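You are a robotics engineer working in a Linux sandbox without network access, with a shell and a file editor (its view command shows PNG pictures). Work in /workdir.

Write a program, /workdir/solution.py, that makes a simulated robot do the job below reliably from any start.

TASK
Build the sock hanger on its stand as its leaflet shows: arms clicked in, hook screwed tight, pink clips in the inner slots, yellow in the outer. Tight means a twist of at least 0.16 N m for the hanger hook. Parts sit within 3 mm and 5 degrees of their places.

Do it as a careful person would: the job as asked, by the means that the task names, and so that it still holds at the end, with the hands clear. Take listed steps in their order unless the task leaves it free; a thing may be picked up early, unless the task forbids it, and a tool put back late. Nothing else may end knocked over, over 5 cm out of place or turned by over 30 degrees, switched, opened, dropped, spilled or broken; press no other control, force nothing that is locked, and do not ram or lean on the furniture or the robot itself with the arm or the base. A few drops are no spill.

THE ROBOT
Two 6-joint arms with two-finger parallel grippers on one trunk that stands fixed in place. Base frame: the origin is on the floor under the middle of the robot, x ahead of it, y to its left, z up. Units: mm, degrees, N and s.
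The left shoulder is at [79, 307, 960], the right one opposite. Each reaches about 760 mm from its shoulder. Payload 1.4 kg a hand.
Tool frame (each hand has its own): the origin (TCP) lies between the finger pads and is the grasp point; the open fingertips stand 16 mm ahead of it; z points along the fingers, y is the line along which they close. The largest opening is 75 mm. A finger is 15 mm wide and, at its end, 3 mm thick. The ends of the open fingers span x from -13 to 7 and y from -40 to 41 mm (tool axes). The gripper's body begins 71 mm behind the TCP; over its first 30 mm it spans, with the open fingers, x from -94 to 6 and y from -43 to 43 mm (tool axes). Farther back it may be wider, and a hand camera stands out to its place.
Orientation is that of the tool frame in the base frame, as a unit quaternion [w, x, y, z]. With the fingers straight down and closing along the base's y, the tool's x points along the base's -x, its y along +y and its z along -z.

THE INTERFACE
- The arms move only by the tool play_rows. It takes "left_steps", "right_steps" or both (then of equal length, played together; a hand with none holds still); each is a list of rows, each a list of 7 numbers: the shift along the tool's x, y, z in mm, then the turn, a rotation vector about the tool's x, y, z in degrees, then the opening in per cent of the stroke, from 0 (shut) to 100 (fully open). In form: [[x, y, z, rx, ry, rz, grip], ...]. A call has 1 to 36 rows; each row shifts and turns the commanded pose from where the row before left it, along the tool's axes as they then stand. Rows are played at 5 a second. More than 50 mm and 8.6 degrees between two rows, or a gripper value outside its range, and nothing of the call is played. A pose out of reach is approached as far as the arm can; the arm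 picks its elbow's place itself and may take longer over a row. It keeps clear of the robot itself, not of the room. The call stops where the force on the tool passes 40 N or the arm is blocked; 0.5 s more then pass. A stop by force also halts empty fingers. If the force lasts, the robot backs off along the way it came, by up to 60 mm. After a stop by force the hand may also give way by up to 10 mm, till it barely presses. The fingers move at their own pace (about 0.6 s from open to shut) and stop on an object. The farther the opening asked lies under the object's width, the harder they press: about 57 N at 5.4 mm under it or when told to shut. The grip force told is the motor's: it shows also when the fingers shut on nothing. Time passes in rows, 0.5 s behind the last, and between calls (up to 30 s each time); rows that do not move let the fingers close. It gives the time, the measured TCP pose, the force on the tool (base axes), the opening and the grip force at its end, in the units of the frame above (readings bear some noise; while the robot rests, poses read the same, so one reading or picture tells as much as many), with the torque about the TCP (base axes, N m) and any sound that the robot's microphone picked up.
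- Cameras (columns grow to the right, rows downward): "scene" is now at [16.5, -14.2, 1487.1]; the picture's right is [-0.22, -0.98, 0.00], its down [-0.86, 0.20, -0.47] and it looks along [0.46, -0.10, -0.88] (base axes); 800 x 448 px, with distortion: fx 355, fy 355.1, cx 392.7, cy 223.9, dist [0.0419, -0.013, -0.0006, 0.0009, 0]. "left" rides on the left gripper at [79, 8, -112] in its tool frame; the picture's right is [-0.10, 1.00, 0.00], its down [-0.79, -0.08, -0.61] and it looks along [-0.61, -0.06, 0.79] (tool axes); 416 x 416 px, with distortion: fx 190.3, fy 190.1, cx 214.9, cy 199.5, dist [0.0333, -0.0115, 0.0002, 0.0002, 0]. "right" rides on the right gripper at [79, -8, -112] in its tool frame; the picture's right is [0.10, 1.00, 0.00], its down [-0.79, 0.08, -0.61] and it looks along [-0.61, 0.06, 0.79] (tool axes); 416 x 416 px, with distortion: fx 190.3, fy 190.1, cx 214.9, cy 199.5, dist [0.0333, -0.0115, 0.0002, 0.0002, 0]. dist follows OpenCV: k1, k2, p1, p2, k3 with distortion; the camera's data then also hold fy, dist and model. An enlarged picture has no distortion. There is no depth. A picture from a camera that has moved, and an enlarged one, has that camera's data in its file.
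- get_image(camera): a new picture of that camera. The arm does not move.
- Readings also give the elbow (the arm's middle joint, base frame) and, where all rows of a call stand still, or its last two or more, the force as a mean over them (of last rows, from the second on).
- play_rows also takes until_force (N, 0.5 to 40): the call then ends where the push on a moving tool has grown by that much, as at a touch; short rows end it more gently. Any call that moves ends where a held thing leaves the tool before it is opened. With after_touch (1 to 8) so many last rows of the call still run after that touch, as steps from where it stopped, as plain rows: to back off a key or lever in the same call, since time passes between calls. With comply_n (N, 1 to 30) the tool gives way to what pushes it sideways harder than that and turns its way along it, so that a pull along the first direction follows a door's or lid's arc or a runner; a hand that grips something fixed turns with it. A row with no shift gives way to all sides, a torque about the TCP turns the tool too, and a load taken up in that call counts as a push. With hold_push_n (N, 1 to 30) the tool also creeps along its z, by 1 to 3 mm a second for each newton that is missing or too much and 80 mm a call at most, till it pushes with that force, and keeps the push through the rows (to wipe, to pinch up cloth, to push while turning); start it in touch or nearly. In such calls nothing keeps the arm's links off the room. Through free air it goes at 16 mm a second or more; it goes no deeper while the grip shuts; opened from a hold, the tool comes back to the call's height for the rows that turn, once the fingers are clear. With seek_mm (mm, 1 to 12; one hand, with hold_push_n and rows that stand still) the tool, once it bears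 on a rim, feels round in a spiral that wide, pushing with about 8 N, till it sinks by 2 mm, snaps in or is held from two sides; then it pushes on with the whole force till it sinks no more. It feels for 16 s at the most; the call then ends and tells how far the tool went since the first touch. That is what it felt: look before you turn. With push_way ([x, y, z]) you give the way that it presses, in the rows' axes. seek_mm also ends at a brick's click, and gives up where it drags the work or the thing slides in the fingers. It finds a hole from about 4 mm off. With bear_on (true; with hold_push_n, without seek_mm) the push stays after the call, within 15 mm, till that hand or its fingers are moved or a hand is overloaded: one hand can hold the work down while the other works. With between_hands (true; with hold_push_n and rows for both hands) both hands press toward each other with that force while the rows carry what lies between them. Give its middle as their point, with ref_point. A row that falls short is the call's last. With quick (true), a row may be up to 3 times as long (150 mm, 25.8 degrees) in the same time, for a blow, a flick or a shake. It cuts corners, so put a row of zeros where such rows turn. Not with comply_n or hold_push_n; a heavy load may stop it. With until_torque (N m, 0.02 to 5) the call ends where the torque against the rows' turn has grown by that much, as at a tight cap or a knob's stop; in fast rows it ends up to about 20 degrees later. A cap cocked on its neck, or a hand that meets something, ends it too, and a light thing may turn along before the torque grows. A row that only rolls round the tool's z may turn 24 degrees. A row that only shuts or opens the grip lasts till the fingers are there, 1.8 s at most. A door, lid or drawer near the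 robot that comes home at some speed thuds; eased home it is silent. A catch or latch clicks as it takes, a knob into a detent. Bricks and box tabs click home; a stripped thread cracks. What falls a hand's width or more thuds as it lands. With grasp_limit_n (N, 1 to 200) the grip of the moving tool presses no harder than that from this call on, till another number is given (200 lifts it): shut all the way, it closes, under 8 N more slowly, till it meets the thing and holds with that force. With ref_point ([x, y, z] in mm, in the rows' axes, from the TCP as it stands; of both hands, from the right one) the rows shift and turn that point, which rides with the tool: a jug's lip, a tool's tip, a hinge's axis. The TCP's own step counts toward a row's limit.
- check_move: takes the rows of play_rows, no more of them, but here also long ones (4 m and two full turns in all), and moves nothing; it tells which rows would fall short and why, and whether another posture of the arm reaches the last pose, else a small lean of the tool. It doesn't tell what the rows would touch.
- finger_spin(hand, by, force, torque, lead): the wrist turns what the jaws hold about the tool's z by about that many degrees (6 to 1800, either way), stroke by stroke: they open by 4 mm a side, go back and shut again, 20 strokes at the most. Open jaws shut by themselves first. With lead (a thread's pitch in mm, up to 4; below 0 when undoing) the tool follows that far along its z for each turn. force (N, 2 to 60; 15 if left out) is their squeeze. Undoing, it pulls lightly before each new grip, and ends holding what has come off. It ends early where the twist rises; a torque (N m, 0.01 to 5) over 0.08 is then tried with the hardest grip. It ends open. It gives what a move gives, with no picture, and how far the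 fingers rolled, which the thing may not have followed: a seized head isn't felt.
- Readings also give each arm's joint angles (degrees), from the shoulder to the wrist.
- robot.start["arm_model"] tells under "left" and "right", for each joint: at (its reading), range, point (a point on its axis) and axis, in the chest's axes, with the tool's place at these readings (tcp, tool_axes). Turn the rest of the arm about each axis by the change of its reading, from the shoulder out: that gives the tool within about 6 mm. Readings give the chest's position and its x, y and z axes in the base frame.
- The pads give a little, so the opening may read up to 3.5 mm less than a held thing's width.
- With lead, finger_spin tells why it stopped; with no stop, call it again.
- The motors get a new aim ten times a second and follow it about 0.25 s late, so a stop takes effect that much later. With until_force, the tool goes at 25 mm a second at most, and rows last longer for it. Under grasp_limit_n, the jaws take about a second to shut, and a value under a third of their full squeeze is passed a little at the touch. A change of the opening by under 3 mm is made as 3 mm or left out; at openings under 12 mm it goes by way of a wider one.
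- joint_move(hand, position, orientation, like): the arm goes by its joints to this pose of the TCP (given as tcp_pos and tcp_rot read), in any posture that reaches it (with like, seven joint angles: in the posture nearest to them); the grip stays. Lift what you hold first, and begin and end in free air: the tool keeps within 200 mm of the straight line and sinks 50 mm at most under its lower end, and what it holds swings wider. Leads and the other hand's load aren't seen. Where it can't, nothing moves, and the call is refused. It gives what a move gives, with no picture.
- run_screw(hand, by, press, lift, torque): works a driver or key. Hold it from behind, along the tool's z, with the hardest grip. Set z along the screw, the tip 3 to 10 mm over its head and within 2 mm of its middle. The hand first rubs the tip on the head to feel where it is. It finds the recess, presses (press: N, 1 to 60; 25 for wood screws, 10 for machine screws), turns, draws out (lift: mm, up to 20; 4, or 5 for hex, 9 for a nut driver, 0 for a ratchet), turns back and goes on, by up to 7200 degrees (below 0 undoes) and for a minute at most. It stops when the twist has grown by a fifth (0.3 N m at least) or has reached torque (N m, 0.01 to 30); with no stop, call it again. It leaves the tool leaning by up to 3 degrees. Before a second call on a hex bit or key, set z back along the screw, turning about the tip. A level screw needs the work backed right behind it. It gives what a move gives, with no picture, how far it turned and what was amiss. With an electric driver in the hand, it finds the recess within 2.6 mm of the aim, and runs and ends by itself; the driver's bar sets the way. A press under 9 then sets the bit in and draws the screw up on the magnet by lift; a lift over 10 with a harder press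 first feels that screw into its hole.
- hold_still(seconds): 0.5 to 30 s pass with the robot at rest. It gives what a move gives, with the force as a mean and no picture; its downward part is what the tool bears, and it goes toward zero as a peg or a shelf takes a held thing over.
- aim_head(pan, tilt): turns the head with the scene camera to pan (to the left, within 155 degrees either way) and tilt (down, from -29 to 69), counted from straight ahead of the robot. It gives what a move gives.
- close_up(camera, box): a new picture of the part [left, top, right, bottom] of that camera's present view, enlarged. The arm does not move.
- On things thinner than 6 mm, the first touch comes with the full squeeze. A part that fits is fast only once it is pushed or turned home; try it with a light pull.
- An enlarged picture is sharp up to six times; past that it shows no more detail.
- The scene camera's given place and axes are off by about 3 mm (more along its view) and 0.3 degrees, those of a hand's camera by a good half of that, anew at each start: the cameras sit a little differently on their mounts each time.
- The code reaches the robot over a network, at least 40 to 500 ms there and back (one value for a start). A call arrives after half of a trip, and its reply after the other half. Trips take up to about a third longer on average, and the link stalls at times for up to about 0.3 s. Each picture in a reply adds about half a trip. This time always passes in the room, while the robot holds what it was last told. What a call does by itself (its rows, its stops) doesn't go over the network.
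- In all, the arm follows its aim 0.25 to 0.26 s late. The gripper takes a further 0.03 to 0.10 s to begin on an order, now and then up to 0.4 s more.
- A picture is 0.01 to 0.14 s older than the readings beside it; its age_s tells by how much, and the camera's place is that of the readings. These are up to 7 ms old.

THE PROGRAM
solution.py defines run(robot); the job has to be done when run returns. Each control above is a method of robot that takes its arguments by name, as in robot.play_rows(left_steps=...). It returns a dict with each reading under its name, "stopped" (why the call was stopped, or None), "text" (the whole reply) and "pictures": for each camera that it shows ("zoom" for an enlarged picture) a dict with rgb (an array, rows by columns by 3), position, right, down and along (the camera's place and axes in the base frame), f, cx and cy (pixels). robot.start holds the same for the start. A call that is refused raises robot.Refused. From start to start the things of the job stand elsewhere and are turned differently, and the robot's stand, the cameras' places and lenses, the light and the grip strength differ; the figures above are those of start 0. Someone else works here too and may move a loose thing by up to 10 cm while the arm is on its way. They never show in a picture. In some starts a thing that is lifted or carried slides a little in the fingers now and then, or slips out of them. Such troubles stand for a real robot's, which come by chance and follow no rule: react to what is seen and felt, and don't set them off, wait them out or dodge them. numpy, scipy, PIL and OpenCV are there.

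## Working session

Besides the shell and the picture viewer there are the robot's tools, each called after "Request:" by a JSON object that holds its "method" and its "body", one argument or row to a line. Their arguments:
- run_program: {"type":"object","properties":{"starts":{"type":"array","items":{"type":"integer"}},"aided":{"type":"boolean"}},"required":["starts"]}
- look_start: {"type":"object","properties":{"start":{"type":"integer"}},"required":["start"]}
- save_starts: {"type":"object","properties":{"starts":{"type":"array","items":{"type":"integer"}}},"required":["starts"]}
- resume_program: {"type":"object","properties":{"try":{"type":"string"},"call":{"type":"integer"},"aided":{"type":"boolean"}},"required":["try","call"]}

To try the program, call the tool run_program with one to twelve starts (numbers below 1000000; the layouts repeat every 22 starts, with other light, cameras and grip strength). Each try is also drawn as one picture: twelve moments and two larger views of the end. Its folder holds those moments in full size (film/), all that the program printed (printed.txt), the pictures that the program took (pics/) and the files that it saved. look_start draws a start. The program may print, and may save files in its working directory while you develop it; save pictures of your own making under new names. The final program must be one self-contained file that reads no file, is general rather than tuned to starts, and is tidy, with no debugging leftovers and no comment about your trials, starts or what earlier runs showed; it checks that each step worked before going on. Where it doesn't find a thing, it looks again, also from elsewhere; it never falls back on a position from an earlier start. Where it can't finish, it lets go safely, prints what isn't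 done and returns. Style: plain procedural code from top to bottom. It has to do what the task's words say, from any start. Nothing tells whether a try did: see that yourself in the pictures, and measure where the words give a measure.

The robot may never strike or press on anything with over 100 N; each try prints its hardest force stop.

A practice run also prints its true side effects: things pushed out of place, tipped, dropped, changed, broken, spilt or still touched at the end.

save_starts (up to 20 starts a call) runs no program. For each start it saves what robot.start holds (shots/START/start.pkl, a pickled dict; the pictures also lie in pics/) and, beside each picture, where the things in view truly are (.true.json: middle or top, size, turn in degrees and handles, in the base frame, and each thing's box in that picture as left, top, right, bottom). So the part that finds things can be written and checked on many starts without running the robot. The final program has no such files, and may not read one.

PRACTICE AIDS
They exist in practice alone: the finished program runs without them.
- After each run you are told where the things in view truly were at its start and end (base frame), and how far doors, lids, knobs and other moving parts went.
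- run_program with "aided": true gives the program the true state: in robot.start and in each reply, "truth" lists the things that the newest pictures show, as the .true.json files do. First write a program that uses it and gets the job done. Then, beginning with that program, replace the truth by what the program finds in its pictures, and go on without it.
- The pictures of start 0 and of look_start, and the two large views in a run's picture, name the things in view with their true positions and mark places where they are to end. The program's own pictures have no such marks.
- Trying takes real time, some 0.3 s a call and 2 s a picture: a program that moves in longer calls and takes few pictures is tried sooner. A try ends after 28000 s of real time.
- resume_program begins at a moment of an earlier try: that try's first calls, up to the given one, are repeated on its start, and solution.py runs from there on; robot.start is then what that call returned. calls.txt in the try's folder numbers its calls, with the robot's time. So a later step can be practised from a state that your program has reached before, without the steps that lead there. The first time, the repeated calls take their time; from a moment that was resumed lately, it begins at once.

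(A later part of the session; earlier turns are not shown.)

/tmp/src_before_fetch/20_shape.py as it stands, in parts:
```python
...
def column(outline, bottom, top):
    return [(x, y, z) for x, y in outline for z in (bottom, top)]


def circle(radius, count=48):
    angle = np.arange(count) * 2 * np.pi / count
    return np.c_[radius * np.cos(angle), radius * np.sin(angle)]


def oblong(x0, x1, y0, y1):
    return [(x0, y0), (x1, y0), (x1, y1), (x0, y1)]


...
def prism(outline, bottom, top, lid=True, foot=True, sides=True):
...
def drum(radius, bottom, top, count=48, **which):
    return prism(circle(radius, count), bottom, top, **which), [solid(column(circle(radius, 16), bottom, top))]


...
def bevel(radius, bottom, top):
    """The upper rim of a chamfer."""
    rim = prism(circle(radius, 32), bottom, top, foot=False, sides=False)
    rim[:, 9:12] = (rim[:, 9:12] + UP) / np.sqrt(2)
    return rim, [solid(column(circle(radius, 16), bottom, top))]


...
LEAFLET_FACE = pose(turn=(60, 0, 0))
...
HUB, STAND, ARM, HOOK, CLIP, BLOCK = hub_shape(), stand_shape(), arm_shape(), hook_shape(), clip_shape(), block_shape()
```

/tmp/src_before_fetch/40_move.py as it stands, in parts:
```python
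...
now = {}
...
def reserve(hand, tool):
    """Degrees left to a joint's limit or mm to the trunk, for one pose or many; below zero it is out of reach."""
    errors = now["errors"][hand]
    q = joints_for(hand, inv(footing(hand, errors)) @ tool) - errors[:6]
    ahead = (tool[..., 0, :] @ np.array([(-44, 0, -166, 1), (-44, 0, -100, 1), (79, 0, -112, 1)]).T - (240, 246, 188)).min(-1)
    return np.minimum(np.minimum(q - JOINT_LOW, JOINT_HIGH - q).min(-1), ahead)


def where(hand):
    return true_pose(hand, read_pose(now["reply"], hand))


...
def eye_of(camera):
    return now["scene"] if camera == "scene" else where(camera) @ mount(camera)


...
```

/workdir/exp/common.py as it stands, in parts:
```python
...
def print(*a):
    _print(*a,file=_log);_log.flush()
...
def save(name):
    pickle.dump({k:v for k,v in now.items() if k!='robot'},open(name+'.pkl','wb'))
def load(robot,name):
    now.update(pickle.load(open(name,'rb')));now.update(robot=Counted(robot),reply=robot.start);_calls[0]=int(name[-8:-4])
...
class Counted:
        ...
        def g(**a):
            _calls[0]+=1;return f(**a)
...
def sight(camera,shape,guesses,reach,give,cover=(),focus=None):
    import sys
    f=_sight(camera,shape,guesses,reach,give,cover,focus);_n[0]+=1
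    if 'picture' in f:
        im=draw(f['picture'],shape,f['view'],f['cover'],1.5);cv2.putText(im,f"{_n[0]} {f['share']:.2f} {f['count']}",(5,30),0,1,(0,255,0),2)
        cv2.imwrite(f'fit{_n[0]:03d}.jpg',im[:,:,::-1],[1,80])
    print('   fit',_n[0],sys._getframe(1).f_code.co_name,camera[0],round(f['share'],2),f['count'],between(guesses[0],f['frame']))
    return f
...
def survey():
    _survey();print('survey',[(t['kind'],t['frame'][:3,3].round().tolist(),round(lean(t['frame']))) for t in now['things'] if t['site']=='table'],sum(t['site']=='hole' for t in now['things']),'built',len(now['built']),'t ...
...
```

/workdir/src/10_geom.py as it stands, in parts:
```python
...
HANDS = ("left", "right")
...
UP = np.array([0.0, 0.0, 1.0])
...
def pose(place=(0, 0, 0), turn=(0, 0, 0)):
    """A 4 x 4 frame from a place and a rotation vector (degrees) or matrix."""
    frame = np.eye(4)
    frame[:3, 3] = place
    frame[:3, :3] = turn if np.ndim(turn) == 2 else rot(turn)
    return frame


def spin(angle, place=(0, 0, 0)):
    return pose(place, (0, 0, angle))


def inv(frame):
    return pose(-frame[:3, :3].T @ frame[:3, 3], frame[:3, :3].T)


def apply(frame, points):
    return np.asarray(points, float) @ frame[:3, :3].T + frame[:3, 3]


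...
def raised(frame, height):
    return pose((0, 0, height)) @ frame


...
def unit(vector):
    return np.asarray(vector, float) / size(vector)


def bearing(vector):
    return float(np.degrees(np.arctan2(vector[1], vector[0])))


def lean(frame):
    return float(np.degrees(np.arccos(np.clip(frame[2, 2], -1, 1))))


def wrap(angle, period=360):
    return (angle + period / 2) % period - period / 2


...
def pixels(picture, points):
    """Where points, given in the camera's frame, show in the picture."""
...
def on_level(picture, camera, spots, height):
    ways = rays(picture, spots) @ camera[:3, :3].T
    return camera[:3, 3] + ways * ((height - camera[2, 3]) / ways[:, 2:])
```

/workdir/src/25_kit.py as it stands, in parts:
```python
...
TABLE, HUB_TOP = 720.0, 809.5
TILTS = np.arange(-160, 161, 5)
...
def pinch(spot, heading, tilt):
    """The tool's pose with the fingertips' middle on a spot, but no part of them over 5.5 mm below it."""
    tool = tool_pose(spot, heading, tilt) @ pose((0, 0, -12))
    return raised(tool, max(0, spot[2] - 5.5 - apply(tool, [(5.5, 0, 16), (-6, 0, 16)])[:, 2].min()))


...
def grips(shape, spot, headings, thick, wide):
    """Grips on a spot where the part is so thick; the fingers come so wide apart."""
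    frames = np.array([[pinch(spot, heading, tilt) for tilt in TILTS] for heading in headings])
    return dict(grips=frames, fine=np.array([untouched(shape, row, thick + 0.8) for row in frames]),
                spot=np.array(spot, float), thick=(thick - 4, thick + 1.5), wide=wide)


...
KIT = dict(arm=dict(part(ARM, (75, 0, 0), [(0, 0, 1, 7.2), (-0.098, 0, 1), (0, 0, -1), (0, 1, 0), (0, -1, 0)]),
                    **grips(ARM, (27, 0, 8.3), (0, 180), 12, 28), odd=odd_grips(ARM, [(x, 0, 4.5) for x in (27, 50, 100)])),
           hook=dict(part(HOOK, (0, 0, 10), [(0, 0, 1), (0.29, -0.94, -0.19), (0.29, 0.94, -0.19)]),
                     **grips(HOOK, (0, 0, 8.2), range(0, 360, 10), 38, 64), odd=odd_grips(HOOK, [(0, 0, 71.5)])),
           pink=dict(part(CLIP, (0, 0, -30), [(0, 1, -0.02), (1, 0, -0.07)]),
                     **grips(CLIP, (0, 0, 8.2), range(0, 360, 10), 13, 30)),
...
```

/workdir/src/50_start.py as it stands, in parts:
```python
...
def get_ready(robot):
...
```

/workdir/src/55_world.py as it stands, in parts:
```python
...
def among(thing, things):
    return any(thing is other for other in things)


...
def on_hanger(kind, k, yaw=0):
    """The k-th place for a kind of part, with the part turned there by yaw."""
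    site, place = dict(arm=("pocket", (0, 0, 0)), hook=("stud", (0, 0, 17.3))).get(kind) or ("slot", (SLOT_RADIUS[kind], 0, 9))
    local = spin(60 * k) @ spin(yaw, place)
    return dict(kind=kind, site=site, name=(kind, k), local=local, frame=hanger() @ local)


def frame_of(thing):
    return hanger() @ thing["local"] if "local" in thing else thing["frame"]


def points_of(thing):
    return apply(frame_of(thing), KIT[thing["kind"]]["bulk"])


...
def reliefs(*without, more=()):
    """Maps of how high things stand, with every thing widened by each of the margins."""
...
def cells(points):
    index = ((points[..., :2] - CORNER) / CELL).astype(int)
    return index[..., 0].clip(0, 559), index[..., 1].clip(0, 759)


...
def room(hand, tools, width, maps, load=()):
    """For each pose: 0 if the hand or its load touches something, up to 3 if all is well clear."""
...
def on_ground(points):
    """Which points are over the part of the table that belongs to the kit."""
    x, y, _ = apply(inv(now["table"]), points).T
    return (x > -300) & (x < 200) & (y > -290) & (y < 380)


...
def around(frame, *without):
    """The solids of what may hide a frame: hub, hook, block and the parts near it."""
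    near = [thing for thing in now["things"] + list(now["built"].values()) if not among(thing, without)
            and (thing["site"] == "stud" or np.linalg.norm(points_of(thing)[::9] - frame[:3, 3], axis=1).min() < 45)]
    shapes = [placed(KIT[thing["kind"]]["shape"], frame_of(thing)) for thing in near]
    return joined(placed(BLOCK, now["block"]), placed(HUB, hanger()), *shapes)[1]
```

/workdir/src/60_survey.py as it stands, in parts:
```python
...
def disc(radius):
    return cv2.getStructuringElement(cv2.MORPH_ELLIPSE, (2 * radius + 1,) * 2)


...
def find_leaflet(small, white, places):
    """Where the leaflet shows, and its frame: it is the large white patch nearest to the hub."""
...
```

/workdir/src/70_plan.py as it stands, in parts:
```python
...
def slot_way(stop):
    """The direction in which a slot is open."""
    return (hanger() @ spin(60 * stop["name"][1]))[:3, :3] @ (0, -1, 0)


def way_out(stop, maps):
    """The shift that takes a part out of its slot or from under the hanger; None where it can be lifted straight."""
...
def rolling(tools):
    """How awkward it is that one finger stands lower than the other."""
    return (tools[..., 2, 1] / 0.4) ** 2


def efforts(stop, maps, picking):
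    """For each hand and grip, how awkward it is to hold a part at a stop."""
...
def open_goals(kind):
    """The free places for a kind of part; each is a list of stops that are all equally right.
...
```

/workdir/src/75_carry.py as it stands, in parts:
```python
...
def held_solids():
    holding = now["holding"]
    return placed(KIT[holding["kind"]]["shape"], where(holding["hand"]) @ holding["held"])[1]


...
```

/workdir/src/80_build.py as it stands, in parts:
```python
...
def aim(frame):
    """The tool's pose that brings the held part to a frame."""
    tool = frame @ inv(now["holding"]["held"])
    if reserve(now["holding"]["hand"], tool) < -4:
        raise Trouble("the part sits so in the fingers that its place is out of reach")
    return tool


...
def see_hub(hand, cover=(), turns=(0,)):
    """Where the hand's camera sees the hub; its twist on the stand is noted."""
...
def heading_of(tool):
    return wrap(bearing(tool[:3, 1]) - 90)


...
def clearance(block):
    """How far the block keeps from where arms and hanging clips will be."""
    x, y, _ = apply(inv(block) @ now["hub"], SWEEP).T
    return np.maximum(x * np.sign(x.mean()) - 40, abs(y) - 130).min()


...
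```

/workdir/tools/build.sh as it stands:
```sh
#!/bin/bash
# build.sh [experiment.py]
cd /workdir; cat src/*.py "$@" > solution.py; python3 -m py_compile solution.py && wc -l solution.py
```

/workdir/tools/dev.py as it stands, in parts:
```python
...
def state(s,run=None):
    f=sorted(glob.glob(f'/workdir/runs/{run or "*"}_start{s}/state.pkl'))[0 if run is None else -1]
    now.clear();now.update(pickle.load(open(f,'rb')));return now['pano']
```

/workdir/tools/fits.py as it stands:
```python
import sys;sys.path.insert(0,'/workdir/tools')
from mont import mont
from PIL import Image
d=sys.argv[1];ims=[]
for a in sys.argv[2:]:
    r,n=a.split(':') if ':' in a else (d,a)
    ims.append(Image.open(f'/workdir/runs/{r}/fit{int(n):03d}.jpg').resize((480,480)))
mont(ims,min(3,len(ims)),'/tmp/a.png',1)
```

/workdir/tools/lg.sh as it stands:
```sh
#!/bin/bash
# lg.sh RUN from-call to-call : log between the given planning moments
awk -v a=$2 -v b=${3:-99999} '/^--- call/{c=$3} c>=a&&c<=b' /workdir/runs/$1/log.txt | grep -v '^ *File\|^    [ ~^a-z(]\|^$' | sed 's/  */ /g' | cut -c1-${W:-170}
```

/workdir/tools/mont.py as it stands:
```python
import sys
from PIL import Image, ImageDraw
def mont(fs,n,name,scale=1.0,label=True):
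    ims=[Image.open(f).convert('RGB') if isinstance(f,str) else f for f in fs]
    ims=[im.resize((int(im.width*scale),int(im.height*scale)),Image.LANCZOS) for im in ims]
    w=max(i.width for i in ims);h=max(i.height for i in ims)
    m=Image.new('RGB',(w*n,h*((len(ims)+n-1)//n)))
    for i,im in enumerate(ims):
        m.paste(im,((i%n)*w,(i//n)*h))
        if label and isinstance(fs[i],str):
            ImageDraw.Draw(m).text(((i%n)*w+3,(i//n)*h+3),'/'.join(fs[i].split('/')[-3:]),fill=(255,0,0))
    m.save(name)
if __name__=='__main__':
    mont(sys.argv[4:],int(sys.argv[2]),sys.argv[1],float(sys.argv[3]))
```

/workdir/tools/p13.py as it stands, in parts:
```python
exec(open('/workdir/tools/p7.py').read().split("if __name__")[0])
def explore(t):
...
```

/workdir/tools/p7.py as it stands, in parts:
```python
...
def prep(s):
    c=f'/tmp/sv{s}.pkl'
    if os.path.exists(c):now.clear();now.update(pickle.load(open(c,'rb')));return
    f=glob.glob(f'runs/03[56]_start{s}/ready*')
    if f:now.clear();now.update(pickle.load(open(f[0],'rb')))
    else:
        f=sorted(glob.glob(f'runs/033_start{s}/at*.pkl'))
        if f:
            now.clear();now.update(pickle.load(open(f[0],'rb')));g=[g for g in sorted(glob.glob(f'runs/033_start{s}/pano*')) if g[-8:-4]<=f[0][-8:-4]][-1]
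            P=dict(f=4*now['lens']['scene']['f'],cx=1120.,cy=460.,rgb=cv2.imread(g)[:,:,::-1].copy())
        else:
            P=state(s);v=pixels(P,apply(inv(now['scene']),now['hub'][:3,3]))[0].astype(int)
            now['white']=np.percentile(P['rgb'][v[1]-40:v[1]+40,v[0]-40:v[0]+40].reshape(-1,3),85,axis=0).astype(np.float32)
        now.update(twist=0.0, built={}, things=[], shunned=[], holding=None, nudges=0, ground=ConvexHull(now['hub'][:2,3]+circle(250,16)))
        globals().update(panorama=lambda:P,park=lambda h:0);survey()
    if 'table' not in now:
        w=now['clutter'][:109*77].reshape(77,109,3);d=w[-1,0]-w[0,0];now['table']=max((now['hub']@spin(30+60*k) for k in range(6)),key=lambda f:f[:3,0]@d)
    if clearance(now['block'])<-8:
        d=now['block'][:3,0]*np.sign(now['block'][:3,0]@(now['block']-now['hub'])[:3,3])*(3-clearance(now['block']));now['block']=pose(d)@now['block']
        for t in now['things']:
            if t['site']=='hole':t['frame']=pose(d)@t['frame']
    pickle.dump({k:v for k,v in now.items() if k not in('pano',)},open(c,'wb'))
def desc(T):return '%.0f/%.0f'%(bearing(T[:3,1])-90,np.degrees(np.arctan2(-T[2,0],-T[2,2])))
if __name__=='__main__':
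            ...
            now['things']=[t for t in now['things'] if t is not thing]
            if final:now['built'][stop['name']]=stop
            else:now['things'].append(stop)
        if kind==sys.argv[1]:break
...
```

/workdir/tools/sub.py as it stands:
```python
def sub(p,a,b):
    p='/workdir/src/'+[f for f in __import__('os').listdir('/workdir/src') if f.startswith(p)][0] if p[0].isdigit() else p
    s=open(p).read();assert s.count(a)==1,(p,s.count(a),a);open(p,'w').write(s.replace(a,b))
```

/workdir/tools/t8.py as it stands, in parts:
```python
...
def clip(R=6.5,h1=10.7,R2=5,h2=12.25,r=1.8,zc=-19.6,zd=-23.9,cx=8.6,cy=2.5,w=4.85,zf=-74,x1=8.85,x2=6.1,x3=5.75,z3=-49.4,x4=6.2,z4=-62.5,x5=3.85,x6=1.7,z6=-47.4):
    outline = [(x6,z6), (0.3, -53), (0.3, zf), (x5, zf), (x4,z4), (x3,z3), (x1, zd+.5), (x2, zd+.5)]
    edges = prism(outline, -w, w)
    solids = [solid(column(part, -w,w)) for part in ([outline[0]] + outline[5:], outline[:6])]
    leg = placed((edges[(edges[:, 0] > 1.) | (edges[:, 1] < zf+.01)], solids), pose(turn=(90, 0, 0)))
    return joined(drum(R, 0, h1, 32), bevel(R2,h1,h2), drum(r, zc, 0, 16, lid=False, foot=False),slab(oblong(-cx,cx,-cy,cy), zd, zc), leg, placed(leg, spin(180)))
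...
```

```bash
cd /workdir; grep -n -B7 "not seen on the stud" runs/037_start2/log.txt | cut -c1-150 | head -12; W=150 tools/lg.sh 037_start16 722 768 | grep -v "check ('arm"; cat > /tmp/m.py <<'E'
exec(open('/workdir/tools/dev.py').read())
now.update(pickle.load(open('runs/037_start2/at0837.pkl','rb')))
print(now['twist'],now['hub'][:3,3],bearing(frame_of(now['built']['hook',0])[:3,0]))
maps=reliefs()
for kind in ('pink','yellow'):
  for tw in (5,0,-5):
    now['twist']=tw;maps=reliefs()
    print(kind,tw,[(g[0]['name'][1],g[0]['frame'][:2,3].round().tolist(),round(float(min(efforts(s,maps,False).min() for s in g)),1)) for g in open_goals(kind)])
now['twist']=5;maps=reliefs()
stop=open_goals('pink')[0][0];T=(frame_of(stop)@KIT['pink']['grips'])[KIT['pink']['fine']];T=T[T[:,2,2]<-.49]
for h in HANDS:
    side=way_out(stop,maps);a=reserve(h,T);b=reserve(h,pose(side)@T);c=reserve(h,raised(pose(side)@T,75));r=room(h,T,30,maps);r2=room(h,pose(side)@T,30,maps)
    for i in np.argsort(-np.minimum(a,b)+100*(np.minimum(r,r2)==0))[:4]:print(h,round(heading_of(T[i])),round(180-lean(T[i])),a[i].round(),b[i].round(),c[i].round(),r[i],r2[i])
    for i in np.argsort(-np.minimum(a,b))[:4]:print(' any',h,round(heading_of(T[i])),round(180-lean(T[i])),a[i].round(),b[i].round(),c[i].round(),r[i],r2[i])
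E
python3 /tmp/m.py
```

```text
198-   fit 110 see_hook r 0.66 205 [-0.06 -0.04 -0.   -0.05 -0.07  1.48]
199-stroke 15 -35 170 11.54 -5.3 0.09 None
200-   fit 111 see_hub r 0.8 514 [ 0.22  1.43  0.41  0.38  0.11 -0.09]
201-   fit 112 see_hook r 0.67 199 [ 0.   -0.07  0.03  0.01 -0.09  0.09]
202-stroke 16 -35 101 11.32 -5.4 0.09 None
203-   fit 113 see_hub r 0.82 450 [-0.83  0.92  1.27 -0.12 -0.43 -0.7 ]
204-   fit 114 see_hook r 0.45 196 [-0.03 -0.03 -1.16 -0.09 -0.09  1.5 ]
205:SETBACK the hook is not seen on the stud
--- call 722 real 908
1075.8 pink hole [ 436. -293. 799.] right -> slot ('pink', 3) via 19 25 [12.2, 0.3, 0.0, 0.0, 0.0, 0.1]
 fit 194 find r 0.83 280 [-0.62 -0.6 1.05 0.57 -0.08 0.01]
 fit 195 find r 0.8 276 [ 0.2 0.06 -0.54 -0.14 -0.04 0.02]
 fit 196 in_hand r 0.81 329 [ 0.43 -1.22 0.23 0.02 0.8 0.02]
 fit 197 in_hand r 0.82 329 [ 0.43 -0.88 -0.69 0.48 0.06 -0.05]
 fit 198 see_slot r 0.91 416 [-1.79 -0.62 -0.19 0.38 0.56 1.25]
 fit 199 see_slot r 0.91 338 [-1.88 -0.67 0.63 0.17 0.52 0.61]
 settle 5 [-1.22 -0.17 -0.56 -0.1 0.03 -0.05] 58
 fit 200 see_slot r 0.93 287 [-1.6 -0.41 1.13 -0.23 0.72 4.09]
 fit 201 into_slot r 0.44 160 [ 4.14 -0.04 0.65 -1.06 -2.59 -0.54]
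seat [ 4.14 -0.04 0.65 -1.06 -2.59 -0.54] 3.5974915831711205 0.44 3.3115034328887756
SETBACK a clip is not seen in its slot
 check ('pink', 3) 0.54 261 [ 1.46 -0.52 -0.05 -0.02 -0.57 0.89]
 check ('hook', 0) 0.81 377 [-0.01 -0.1 0.65 1.34 -0.16 -0.27]
 leaflet 0.95 664 [31.99 2.07 -3.37 -0. 0. -0.11]
survey [] 11 built 7 twist 3.2
block 2.5 [0. 0. 0.]
--- call 768 real 958
1130.5 pink slot [ 488. -105. 818.] left -> slot ('pink', 0) -47 55 [4.6, 0.1, 0.0, 0.0, 0.0, 0.2]
 fit 202 find l 0.34 290 [10.34 -3.33 3.31 -0.15 0.54 0.01]
SETBACK the pink part is not where it was seen
 check ('pink', 3) 0.55 262 [ 1.49 -0.49 -0.05 0.01 -0.56 0.82]
 check ('hook', 0) 0.81 377 [-0. -0.1 0.65 1.34 -0.14 -0.05]
 leaflet 0.95 664 [32.07 1.15 -2.35 -0. 0. -0.14]
survey [] 11 built 7 twist 3.2
block 2.5 [0. 0. 0.]
5.102823855204786 [605.39 -68.66 809.5 ] -78.59816824282144
pink 5 [(0, [668.0, -25.0], inf)]
pink 0 [(0, [671.0, -31.0], inf)]
pink -5 [(0, [674.0, -37.0], inf)]
yellow 5 [(0, [708.0, 3.0], inf), (1, [595.0, 56.0], 0.0), (2, [492.0, -16.0], 0.0), (3, [503.0, -140.0], 0.0), (4, [616.0, -193.0], 0.0), (5, [719.0, -122.0], 1.0)]
yellow 0 [(0, [714.0, -6.0], inf), (1, [605.0, 56.0], 0.0), (2, [497.0, -6.0], 0.0), (3, [497.0, -131.0], 0.0), (4, [605.0, -194.0], 0.0), (5, [714.0, -131.0], 1.0)]
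yellow -5 [(0, [719.0, -16.0], inf), (1, [616.0, 56.0], 0.0), (2, [503.0, 3.0], 0.0), (3, [492.0, -121.0], 0.0), (4, [594.0, -193.0], 0.0), (5, [708.0, -140.0], 1.0)]
left -45 55 17.0 -21.0 -37.0 3 1
left -55 55 4.0 -34.0 -49.0 3 1
left -45 50 -7.0 -41.0 -59.0 3 1
left 115 40 -22.0 -46.0 -59.0 1 2
 any left -25 60 33.0 15.0 2.0 1 0
 any left -35 60 32.0 15.0 1.0 2 0
 any left -15 60 30.0 10.0 -15.0 0 0
 any left -45 60 28.0 8.0 -16.0 2 0
right 25 35 -41.0 -49.0 -72.0 1 2
right 15 35 -43.0 -50.0 -73.0 1 2
right 35 35 -44.0 -52.0 -75.0 1 2
right 5 35 -49.0 -55.0 -77.0 1 2
 any right 25 60 48.0 45.0 39.0 0 0
 any right 15 60 46.0 44.0 38.0 0 0
 any right 35 60 46.0 43.0 36.0 0 0
 any right 5 60 42.0 41.0 34.0 0 0
```

```bash
cd /workdir; cat > /tmp/m.py <<'E'
exec(open('/workdir/tools/dev.py').read())
now.update(pickle.load(open('runs/037_start2/at0680.pkl','rb')))
G=np.array([pinch((0,0,8.2),h,t) for h in range(0,360,5) for t in np.arange(20,91,2.5)])
for kind in ('pink','yellow'):
 for hy in (-78,-30):
  now['built']['hook',0]['local']=spin(hy-30,UP*9.7)
  for tw,out in ((5,28),(5,20),(0,20)):
    now['twist']=tw;maps=reliefs()
    stop=on_hanger(kind,0);T=raised(frame_of(stop)@G,5);side=slot_way(stop)*out
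    for h in HANDS:
        a=reserve(h,T);b=reserve(h,pose(side)@T);c=reserve(h,raised(pose(side)@T,72));k=np.flatnonzero(np.minimum(a,b)>0)
        r=room(h,T[k],24,maps);r2=room(h,pose(side)@T[k],24,maps);m=np.minimum(r,r2)
        print(kind,hy,tw,out,h[0],(m>0).sum(),[(round(heading_of(T[k[i]])),round(180-lean(T[k[i]])),int(b[k[i]]),int(c[k[i]]),int(m[i])) for i in np.argsort(-(np.minimum(c[k],25)+8*m))[:400] if m[i]>0][:4])
E
python3 /tmp/m.py
```

```text
pink -78 5 28 l 3 [(-70, 80, 7, 7, 2), (-70, 82, 10, 11, 1), (-70, 77, 4, 0, 1)]
pink -78 5 28 r 0 []
pink -78 5 20 l 10 [(-70, 82, 16, 17, 1), (-70, 80, 14, 13, 1), (-75, 82, 2, 3, 2), (-75, 88, 4, 10, 1)]
pink -78 5 20 r 0 []
pink -78 0 20 l 0 []
pink -78 0 20 r 0 []
pink -30 5 28 l 12 [(-30, 70, 33, 30, 1), (-30, 72, 36, 34, 1), (-30, 75, 38, 37, 1), (-30, 77, 40, 40, 1)]
pink -30 5 28 r 4 [(-30, 77, 20, 16, 1), (-30, 75, 16, 11, 1), (-30, 72, 12, 3, 1), (-30, 70, 6, -14, 1)]
pink -30 5 20 l 26 [(-30, 65, 30, 25, 1), (-30, 68, 34, 30, 1), (-30, 72, 40, 37, 1), (-30, 70, 37, 34, 1)]
pink -30 5 20 r 5 [(-30, 80, 22, 20, 1), (-30, 77, 19, 16, 1), (-30, 75, 16, 10, 1), (-30, 72, 11, 2, 1)]
pink -30 0 20 l 15 [(-35, 80, 42, 43, 1), (-35, 77, 41, 40, 1), (-35, 75, 39, 37, 1), (-35, 72, 37, 34, 1)]
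pink -30 0 20 r 1 [(-35, 80, 10, 6, 1)]
yellow -78 5 28 l 14 [(-55, 82, 12, 13, 2), (-50, 82, 19, 20, 1), (-55, 87, 14, 18, 1), (-55, 80, 10, 10, 2)]
yellow -78 5 28 r 0 []
yellow -78 5 20 l 19 [(-50, 80, 22, 22, 2), (-50, 77, 20, 19, 2), (-55, 82, 17, 19, 2), (-50, 82, 24, 25, 1)]
yellow -78 5 20 r 1 [(-5, 65, 8, -7, 1)]
yellow -78 0 20 l 7 [(-55, 87, 13, 17, 1), (-55, 80, 9, 9, 2), (-55, 85, 12, 15, 1), (-60, 85, 1, 5, 2)]
yellow -78 0 20 r 0 []
yellow -30 5 28 l 14 [(-55, 82, 12, 13, 2), (-50, 82, 19, 20, 1), (-55, 87, 14, 18, 1), (-55, 80, 10, 10, 2)]
yellow -30 5 28 r 0 []
yellow -30 5 20 l 20 [(-50, 80, 22, 22, 2), (-50, 77, 20, 19, 2), (-55, 82, 17, 19, 2), (-50, 82, 24, 25, 1)]
yellow -30 5 20 r 2 [(-5, 68, 14, 6, 1), (-5, 65, 8, -7, 1)]
yellow -30 0 20 l 7 [(-55, 87, 13, 17, 1), (-55, 80, 9, 9, 2), (-55, 85, 12, 15, 1), (-60, 85, 1, 5, 2)]
yellow -30 0 20 r 0 []
```

```bash
cd /workdir; python3 tools/fits.py 037_start16 199 200 201 202 037_start2:112 037_start2:114
```

```text
(no output)
```

View /tmp/a.png

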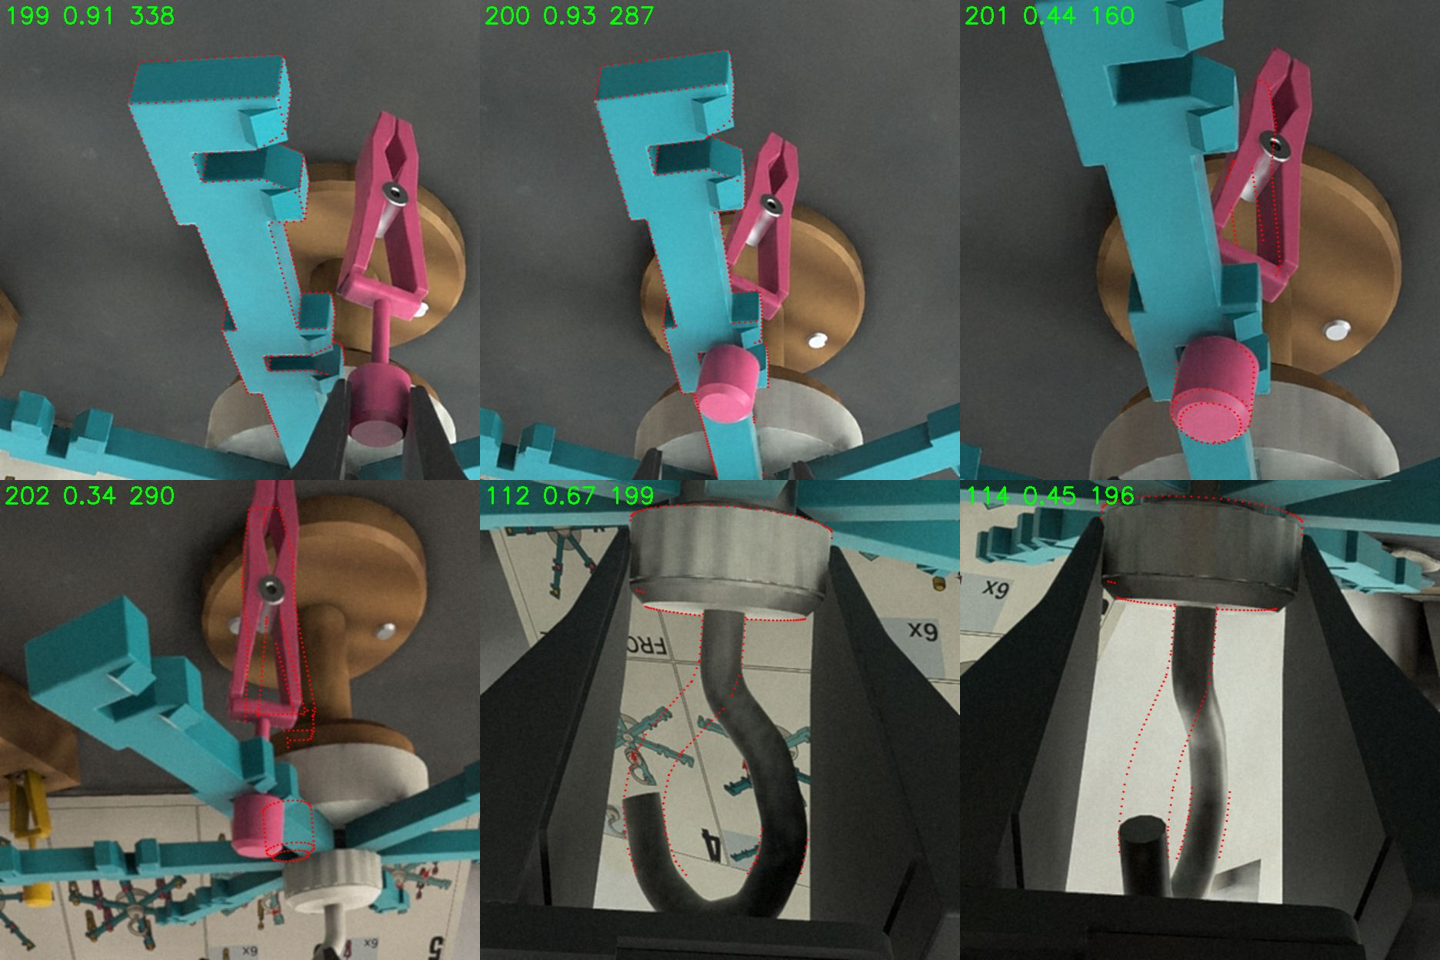

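```bash
cd /workdir; cp -r src src_c8; cat > /tmp/ed.py <<'E'
import sys;sys.path.insert(0,'tools')
from sub import sub
# shapes and kit
sub('20','''    parts = [drum(18.95, 0, 12.5), bevel(15.45, 12.5, 15.9)]
''','''    bore = prism(circle(5.5, 32), 0, 1, lid=False, sides=False)
    bore[:, 9:12] = -UP
    parts = [drum(18.95, 0, 12.5), bevel(15.45, 12.5, 15.9), (bore, [])]
''')
sub('25','**grips(CLIP, (0, 0, 8.2), range(0, 360, 10), 13, 30))','**grips(CLIP, (0, 0, 8.2), range(0, 360, 5), 13, 28))')
sub('25','''KIT = dict(arm=''','''def squared(kind, grip):
    """A grip as it is once an arm has turned its flat sides to the pads."""
    roll = wrap(bearing(grip[1:3, 1]), 90) * (kind == "arm")
    return pose((0, 0, 4.5), (-roll, 0, 0)) @ pose((0, 0, -4.5)) @ grip


KIT = dict(arm=''')
# world
sub('55','''        cost[rows] = (np.maximum(0, 25 - spare[rows]) / 11) ** 2 + np.array([np.inf, 4, 1, 0])[space]
''','''        line = np.moveaxis(tools[rows, :3] @ np.linspace((79, 0, -112, 1), (16, 0, -13, 1), 14).T, 1, 2)
        blind = (line[..., 2] < maps[1][cells(line)] + 8).any(1)
        cost[rows] = (np.maximum(0, 25 - spare[rows]) / 11) ** 2 + np.array([np.inf, 4, 1, 0])[space] + 2 * blind
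''')
sub('55','''    """How awkward each pose is, with the way there from above and from the side; infinite where it cannot be had.

    Poses near one that has failed count as awkward."""''','''    """How awkward each pose is, with the way there from above and from the side; infinite where it cannot be had.

    Poses count as awkward where the hand's camera has no clear view, and near one that has failed."""''')
sub('55','''def around(frame, *without):
    """The solids of what may hide a frame: hub, hook, block and the parts near it."""
    near = [thing for thing in now["things"] + list(now["built"].values()) if not among(thing, without)
            and (thing["site"] == "stud" or np.linalg.norm(points_of(thing)[::9] - frame[:3, 3], axis=1).min() < 45)]
''','''def around(camera, frame, *without):
    """The solids of what may hide a frame from a camera: hub, block and the parts near the line of sight."""
    start = frame[:3, 3]
    line = start + unit(eye_of(camera)[:3, 3] - start) * np.arange(0, 160, 25)[:, None]
    near = [thing for thing in now["things"] + list(now["built"].values()) if not among(thing, without)
            and np.linalg.norm(points_of(thing)[::9, None] - line, axis=2).min() < 45]
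''')
sub('60','around(frames[0], thing)','around("scene", frames[0], thing)')
sub('75','around(frame, thing), focus_of','around(hand, frame, thing), focus_of')
sub('75','around(where(hand) @ held),','around(hand, where(hand) @ held),')
sub('80','around(frame @ pose((100, 0, 9)),','around(hand, frame @ pose((100, 0, 9)),')
sub('80','around(hub @ stop["local"], stop))','around(hand, hub @ stop["local"], stop))')
# survey
sub('60','''def find_leaflet(small, white, places):
    """Where the leaflet shows, and its frame: it is the large white patch nearest to the hub."""
    large = cv2.morphologyEx(cv2.morphologyEx((white > 0.5).astype(np.uint8), cv2.MORPH_CLOSE, disc(5)), cv2.MORPH_OPEN, disc(14))
''','''def find_leaflet(small, large, places):
    """Where the leaflet shows, and its frame: it is the large white patch nearest to the hub."""
''')
sub('60','''def check_hanger(picture):''','''def other_leaflets(places):
    """The frames of leaflets that stand beside the kit's, from the places of their white."""
    x, y, _ = apply(inv(now["table"]), places).T
    sides = [(side, (x > 50) & (x < 260) & (side * y > 300)) for side in (1, -1)]
    return [now["table"] @ spin(-90, (x[near].min(), side * (abs(y[near]).min() + 205), TABLE - HUB_TOP))
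            for side, near in sides if near.sum() > 200]


def check_hanger(picture):''')
sub('60','''    leaflet, easel = find_leaflet(small, tint["hook"] * (1 - hanger), places)
    wall = apply(easel @ LEAFLET_FACE, np.stack(np.meshgrid(np.arange(-216, 217, 4), np.arange(0, 305, 4), [0]), -1).reshape(-1, 3))
    now["table"] = max((now["hub"] @ spin(30 + 60 * k) for k in range(6)), key=lambda frame: frame[:3, 0] @ easel[:3, 1])
''','''    large = cv2.morphologyEx((tint["hook"] * (1 - hanger) > 0.5).astype(np.uint8), cv2.MORPH_CLOSE, disc(5))
    large = cv2.morphologyEx(large, cv2.MORPH_OPEN, disc(14))
    leaflet, now["leaflet"] = find_leaflet(small, large, places)
    now["table"] = max((now["hub"] @ spin(30 + 60 * k) for k in range(6)), key=lambda frame: frame[:3, 0] @ now["leaflet"][:3, 1])
    walls = [apply(easel, LEAFLET_POINTS) for easel in [now["leaflet"]] + other_leaflets(places[large > leaflet])]
''')
sub('60','''    now["things"], now["clutter"] = things, np.vstack([wall, on_level(small, now["scene"], np.c_[u, v], TABLE + 15)])''',
'''    wood = on_level(small, now["scene"], np.c_[u, v], TABLE + 15)
    now["things"], now["clutter"] = things, np.vstack([*walls, wood, wood[~on_ground(wood)] + 20 * UP])''')
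sub('20','''HUB, STAND, ARM''','''LEAFLET_POINTS = apply(LEAFLET_FACE, np.stack(np.meshgrid(np.arange(-216, 217, 4), np.arange(0, 305, 4), [0]), -1).reshape(-1, 3))
HUB, STAND, ARM''')
# plan
sub('70','''        return slot_way(stop) * 28 + 5 * UP
''','''        return slot_way(stop) * (15 + ((frame_of(stop)[:3, 3] - points) @ slot_way(stop)).max()) + 5 * UP
''')
sub('70','''(tools[..., 2, 2] < (-0.62 if stop["site"] == "stud" else -0.49))
    if stop["site"] == "pocket":
        usable &= (TILTS >= -10) & (TILTS <= 55)
''','''(tools[..., 2, 2] < dict(stud=-0.62, slot=-0.08, hole=-0.08).get(stop["site"], -0.49))
    if stop["site"] == "pocket":
        usable &= (TILTS >= -10) & (TILTS <= np.array([[55], [50]]))
''')
sub('70','''rolling(tools) + (2 * odd[:, 1, 1] * odd[:, 2, 1]) ** 2
''','''rolling(tools) + 4 * (2 * odd[:, 1, 1] * odd[:, 2, 1]) ** 8
''')
sub('70','ends = frames @ odd[i]','ends = frames @ squared(kind, odd[i])')
# carry
sub('75','held=inv(tool) @ frame, thick','held=inv(squared(kind, inv(frame) @ tool)), thick')
sub('75','''    """Of an arm, only the stretch near the fingers is looked at."""
    x = np.clip(apply(inv(frame) @ where(hand), (0, 0, 12))[0], 27, 100)
    return column(oblong(max(15, x - 60), min(136, x + 63), -12, 9), -10, 9) if kind == "arm" else None
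''','''    """Of an arm, only the stretch near the fingers is looked at; the hook is not enlarged so far that its flutes count."""
    x = np.clip(apply(inv(frame) @ where(hand), (0, 0, 12))[0], 27, 100)
    return dict(arm=column(oblong(max(15, x - 60), min(136, x + 63), -12, 9), -10, 9), hook=column(circle(36, 8), 0, 72)).get(kind)
''')
# build
sub('80','''            tool = aim(see_hub(hand, held_solids()) @ stop["local"] @ pose((outward, 0, 0)))
''','''            seat = see_hub(hand, held_solids()) @ stop["local"]
            tool = aim(seat @ pose((outward, 0, 0)))
''')
sub('80','''        peg = apply(inv(see_hub(hand, held_solids()) @ stop["local"]) @ where(hand) @ now["holding"]["held"], (24, 0, 0))
''','''        peg = apply(inv(seat) @ where(hand) @ now["holding"]["held"], (24, 0, 0))
''')
sub('80','peg[2] < 5:','peg[2] < 3.3:')
sub('80','for turn in (0, -12, 12)], 2, (0.3, 0.3, 2, 0.3, 0.3, 8))','for turn in (0, -12, 12, 168, 180, 192)], 2, (0.3, 0.3, 2, 0.3, 0.3, 8))')
E
python3 /tmp/ed.py; cat > exp/rdy.py <<'E'
def main(robot):
    get_ready(Counted(robot));survey();save('ready')
E
tools/build.sh exp/common.py exp/rdy.py; python3 -c "
import time;t=time.time();exec(open('tools/dev.py').read());print(time.time()-t)"
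```

```text
1993 solution.py
4.940424680709839
```

```bash
cd /workdir; for s in $(seq 0 21); do echo -n "$s: "; ls runs/*_start$s/sv0*.pkl runs/*_start$s/ready*.pkl runs/*_start$s/state.pkl runs/033_start$s/at*.pkl 2>/dev/null | awk -F/ '{print substr($2,1,3) substr($3,1,2)}' | uniq | tr '\n' ' '; echo; done
```

```text
0: 025st 033at 033sv 037sv 
1: 025st 033at 033sv 
2: 025st 033at 033sv 037sv 
3: 025st 
4: 025st 033at 033sv 
5: 025st 036re 036sv 037sv 
6: 025st 
7: 025st 033at 033sv 
8: 025st 036re 036sv 
9: 025st 036re 036sv 
10: 025st 033at 033sv 036re 036sv 037sv 
11: 035re 035sv 
12: 035re 035sv 037sv 
13: 035re 035sv 
14: 035re 035sv 
15: 035re 035sv 
16: 035re 035sv 037sv 
17: 035re 035sv 
18: 035re 035sv 
19: 035re 035sv 
20: 035re 035sv 
21: 035re 035sv 
```

```bash
cd /workdir; rm -f /tmp/sv*.pkl; python3 - <<'E'
s=open('/workdir/tools/p7.py').read()
a=s.index("    f=glob.glob(f'runs/03[56]");b=s.index("    if clearance(now['block'])<-8")
s=s[:a]+'''    f=sorted(glob.glob(f'runs/03[56]_start{s}/sv0*'))
    if f:
        now.clear();now.update(pickle.load(open(f[0],'rb')))
        P=dict(f=4*now['lens']['scene']['f'],cx=1120.,cy=460.,rgb=cv2.imread(f[0].replace('/sv0','/pano0')[:-3]+'jpg')[:,:,::-1].copy())
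    else:
        P=state(s);v=pixels(P,apply(inv(now['scene']),now['hub'][:3,3]))[0].astype(int)
        now['white']=np.percentile(P['rgb'][v[1]-40:v[1]+40,v[0]-40:v[0]+40].reshape(-1,3),85,axis=0).astype(np.float32)
    now.update(twist=0.0, built={}, things=[], shunned=[], holding=None, nudges=0)
    globals().update(panorama=lambda:P,park=lambda h:0);survey()
'''+s[b:]
s=s.replace("            if final:now['built'][stop['name']]=stop\n","            if stop['site']=='slot':now['twist']=5.5\n            if kind=='hook' and final:stop['local']=spin(HY,UP*9.7)\n            if final:now['built'][stop['name']]=stop\n").replace("def desc","HY=float(os.environ.get('HY',-110))\ndef desc")
open('/workdir/tools/p7.py','w').write(s)
E
cat > /tmp/m.py <<'E'
exec(open('/workdir/tools/dev.py').read())
for f in ['037_start0','037_start2','037_start16','029_start3']:
    now.update(pickle.load(open(sorted(glob.glob(f'runs/{f}/at*.pkl'))[-1],'rb')))
    h=now['built'].get(('hook',0));print(f,h and (bearing(h['local'][:3,0]),bearing(now['hub'][:3,0])))
E
python3 /tmp/m.py; cat > /tmp/m.py <<'E'
__name__='x';exec(open('/workdir/tools/p7.py').read());pr=print;print=lambda *a:0
for s in map(int,sys.argv[1:]):
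    prep(s);L=inv(now['table'])@now['leaflet'];W=apply(inv(now['table']),now['clutter']);W=W[(W[:,2]>0)&(W[:,1]<-330)]
    pr(s,now['hub'][:2,3].round(),len(now['things']),L[:2,3].round(),round(bearing(L[:3,1])),'other',W[:,:2].min(0).round() if len(W) else None,W[:,1].max(initial=-999).round(),'block',round(clearance(now['block'])))
E
python3 /tmp/m.py $(seq 0 10) > /tmp/o1 & python3 /tmp/m.py $(seq 11 21) > /tmp/o2; wait; cat /tmp/o1 /tmp/o2
```

```text
037_start0 (59.758210785086995, 30.21766000292351)
037_start2 (-112.4810432536209, 29.973824459334907)
037_start16 (18.67148660145795, 29.72648227383213)
029_start3 (-0.009435437994305575, 29.793648724875773)
load 4.6 897
0 [555. -69.] 19 [156.   4.] 0 other [ 175. -768.] -336.0 block 44
1 [548.  99.] 19 [131. -87.] 1 other [ 102. -781.] -349.0 block 2
2 [605. -69.] 19 [125. -51.] 4 other [ 175. -769.] -337.0 block -2
3 [556. -19.] 19 [179.  91.] 0 other [ 176. -769.] -337.0 block 25
4 [508. -15.] 19 [142. -64.] -10 other [ 174. -782.] -350.0 block 6
5 [606. -21.] 19 [ 87. -48.] -2 other [ 127. -769.] -337.0 block 42
6 [514. -72.] 19 [122. -53.] 1 other [ 176. -778.] -346.0 block 65
7 [545.  92.] 19 [156. -58.] 5 other [ 103. -781.] -349.0 block -7
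8 [ 506. -125.] 19 [157. -43.] 5 other [ 178. -771.] -339.0 block 3
9 [560. -73.] 19 [183. -90.] 1 other [ 121. -771.] -339.0 block -7
10 [ 520. -121.] 19 [157. -74.] -3 other [ 173. -767.] -335.0 block 3
load 4.2 897
11 [602. -20.] 19 [177. 103.] 3 other [ 176. -767.] -335.0 block 49
12 [ 525. -125.] 19 [159.  98.] 6 other [ 102. -767.] -335.0 block 3
13 [506.  34.] 19 [144. -41.] -9 other [ 159. -767.] -335.0 block 58
14 [502. -75.] 19 [116.  37.] -12 other [ 174. -767.] -335.0 block 32
15 [556. -66.] 19 [179. -11.] 0 other [ 148. -767.] -335.0 block 3
16 [551. -63.] 19 [174. -34.] 1 other [ 172. -766.] -334.0 block -5
17 [511. -71.] 19 [191.   1.] 0 other [ 172. -771.] -339.0 block -4
18 [608. -65.] 19 [116. -67.] 14 other [ 177. -768.] -336.0 block -3
19 [ 562. -116.] 19 [163. -74.] -5 other [ 175. -777.] -345.0 block 39
20 [552. -21.] 19 [147. -48.] 3 other [ 175. -768.] -336.0 block -1
21 [610. -64.] 19 [166. -12.] 3 other [ 161. -769.] -337.0 block 35
```

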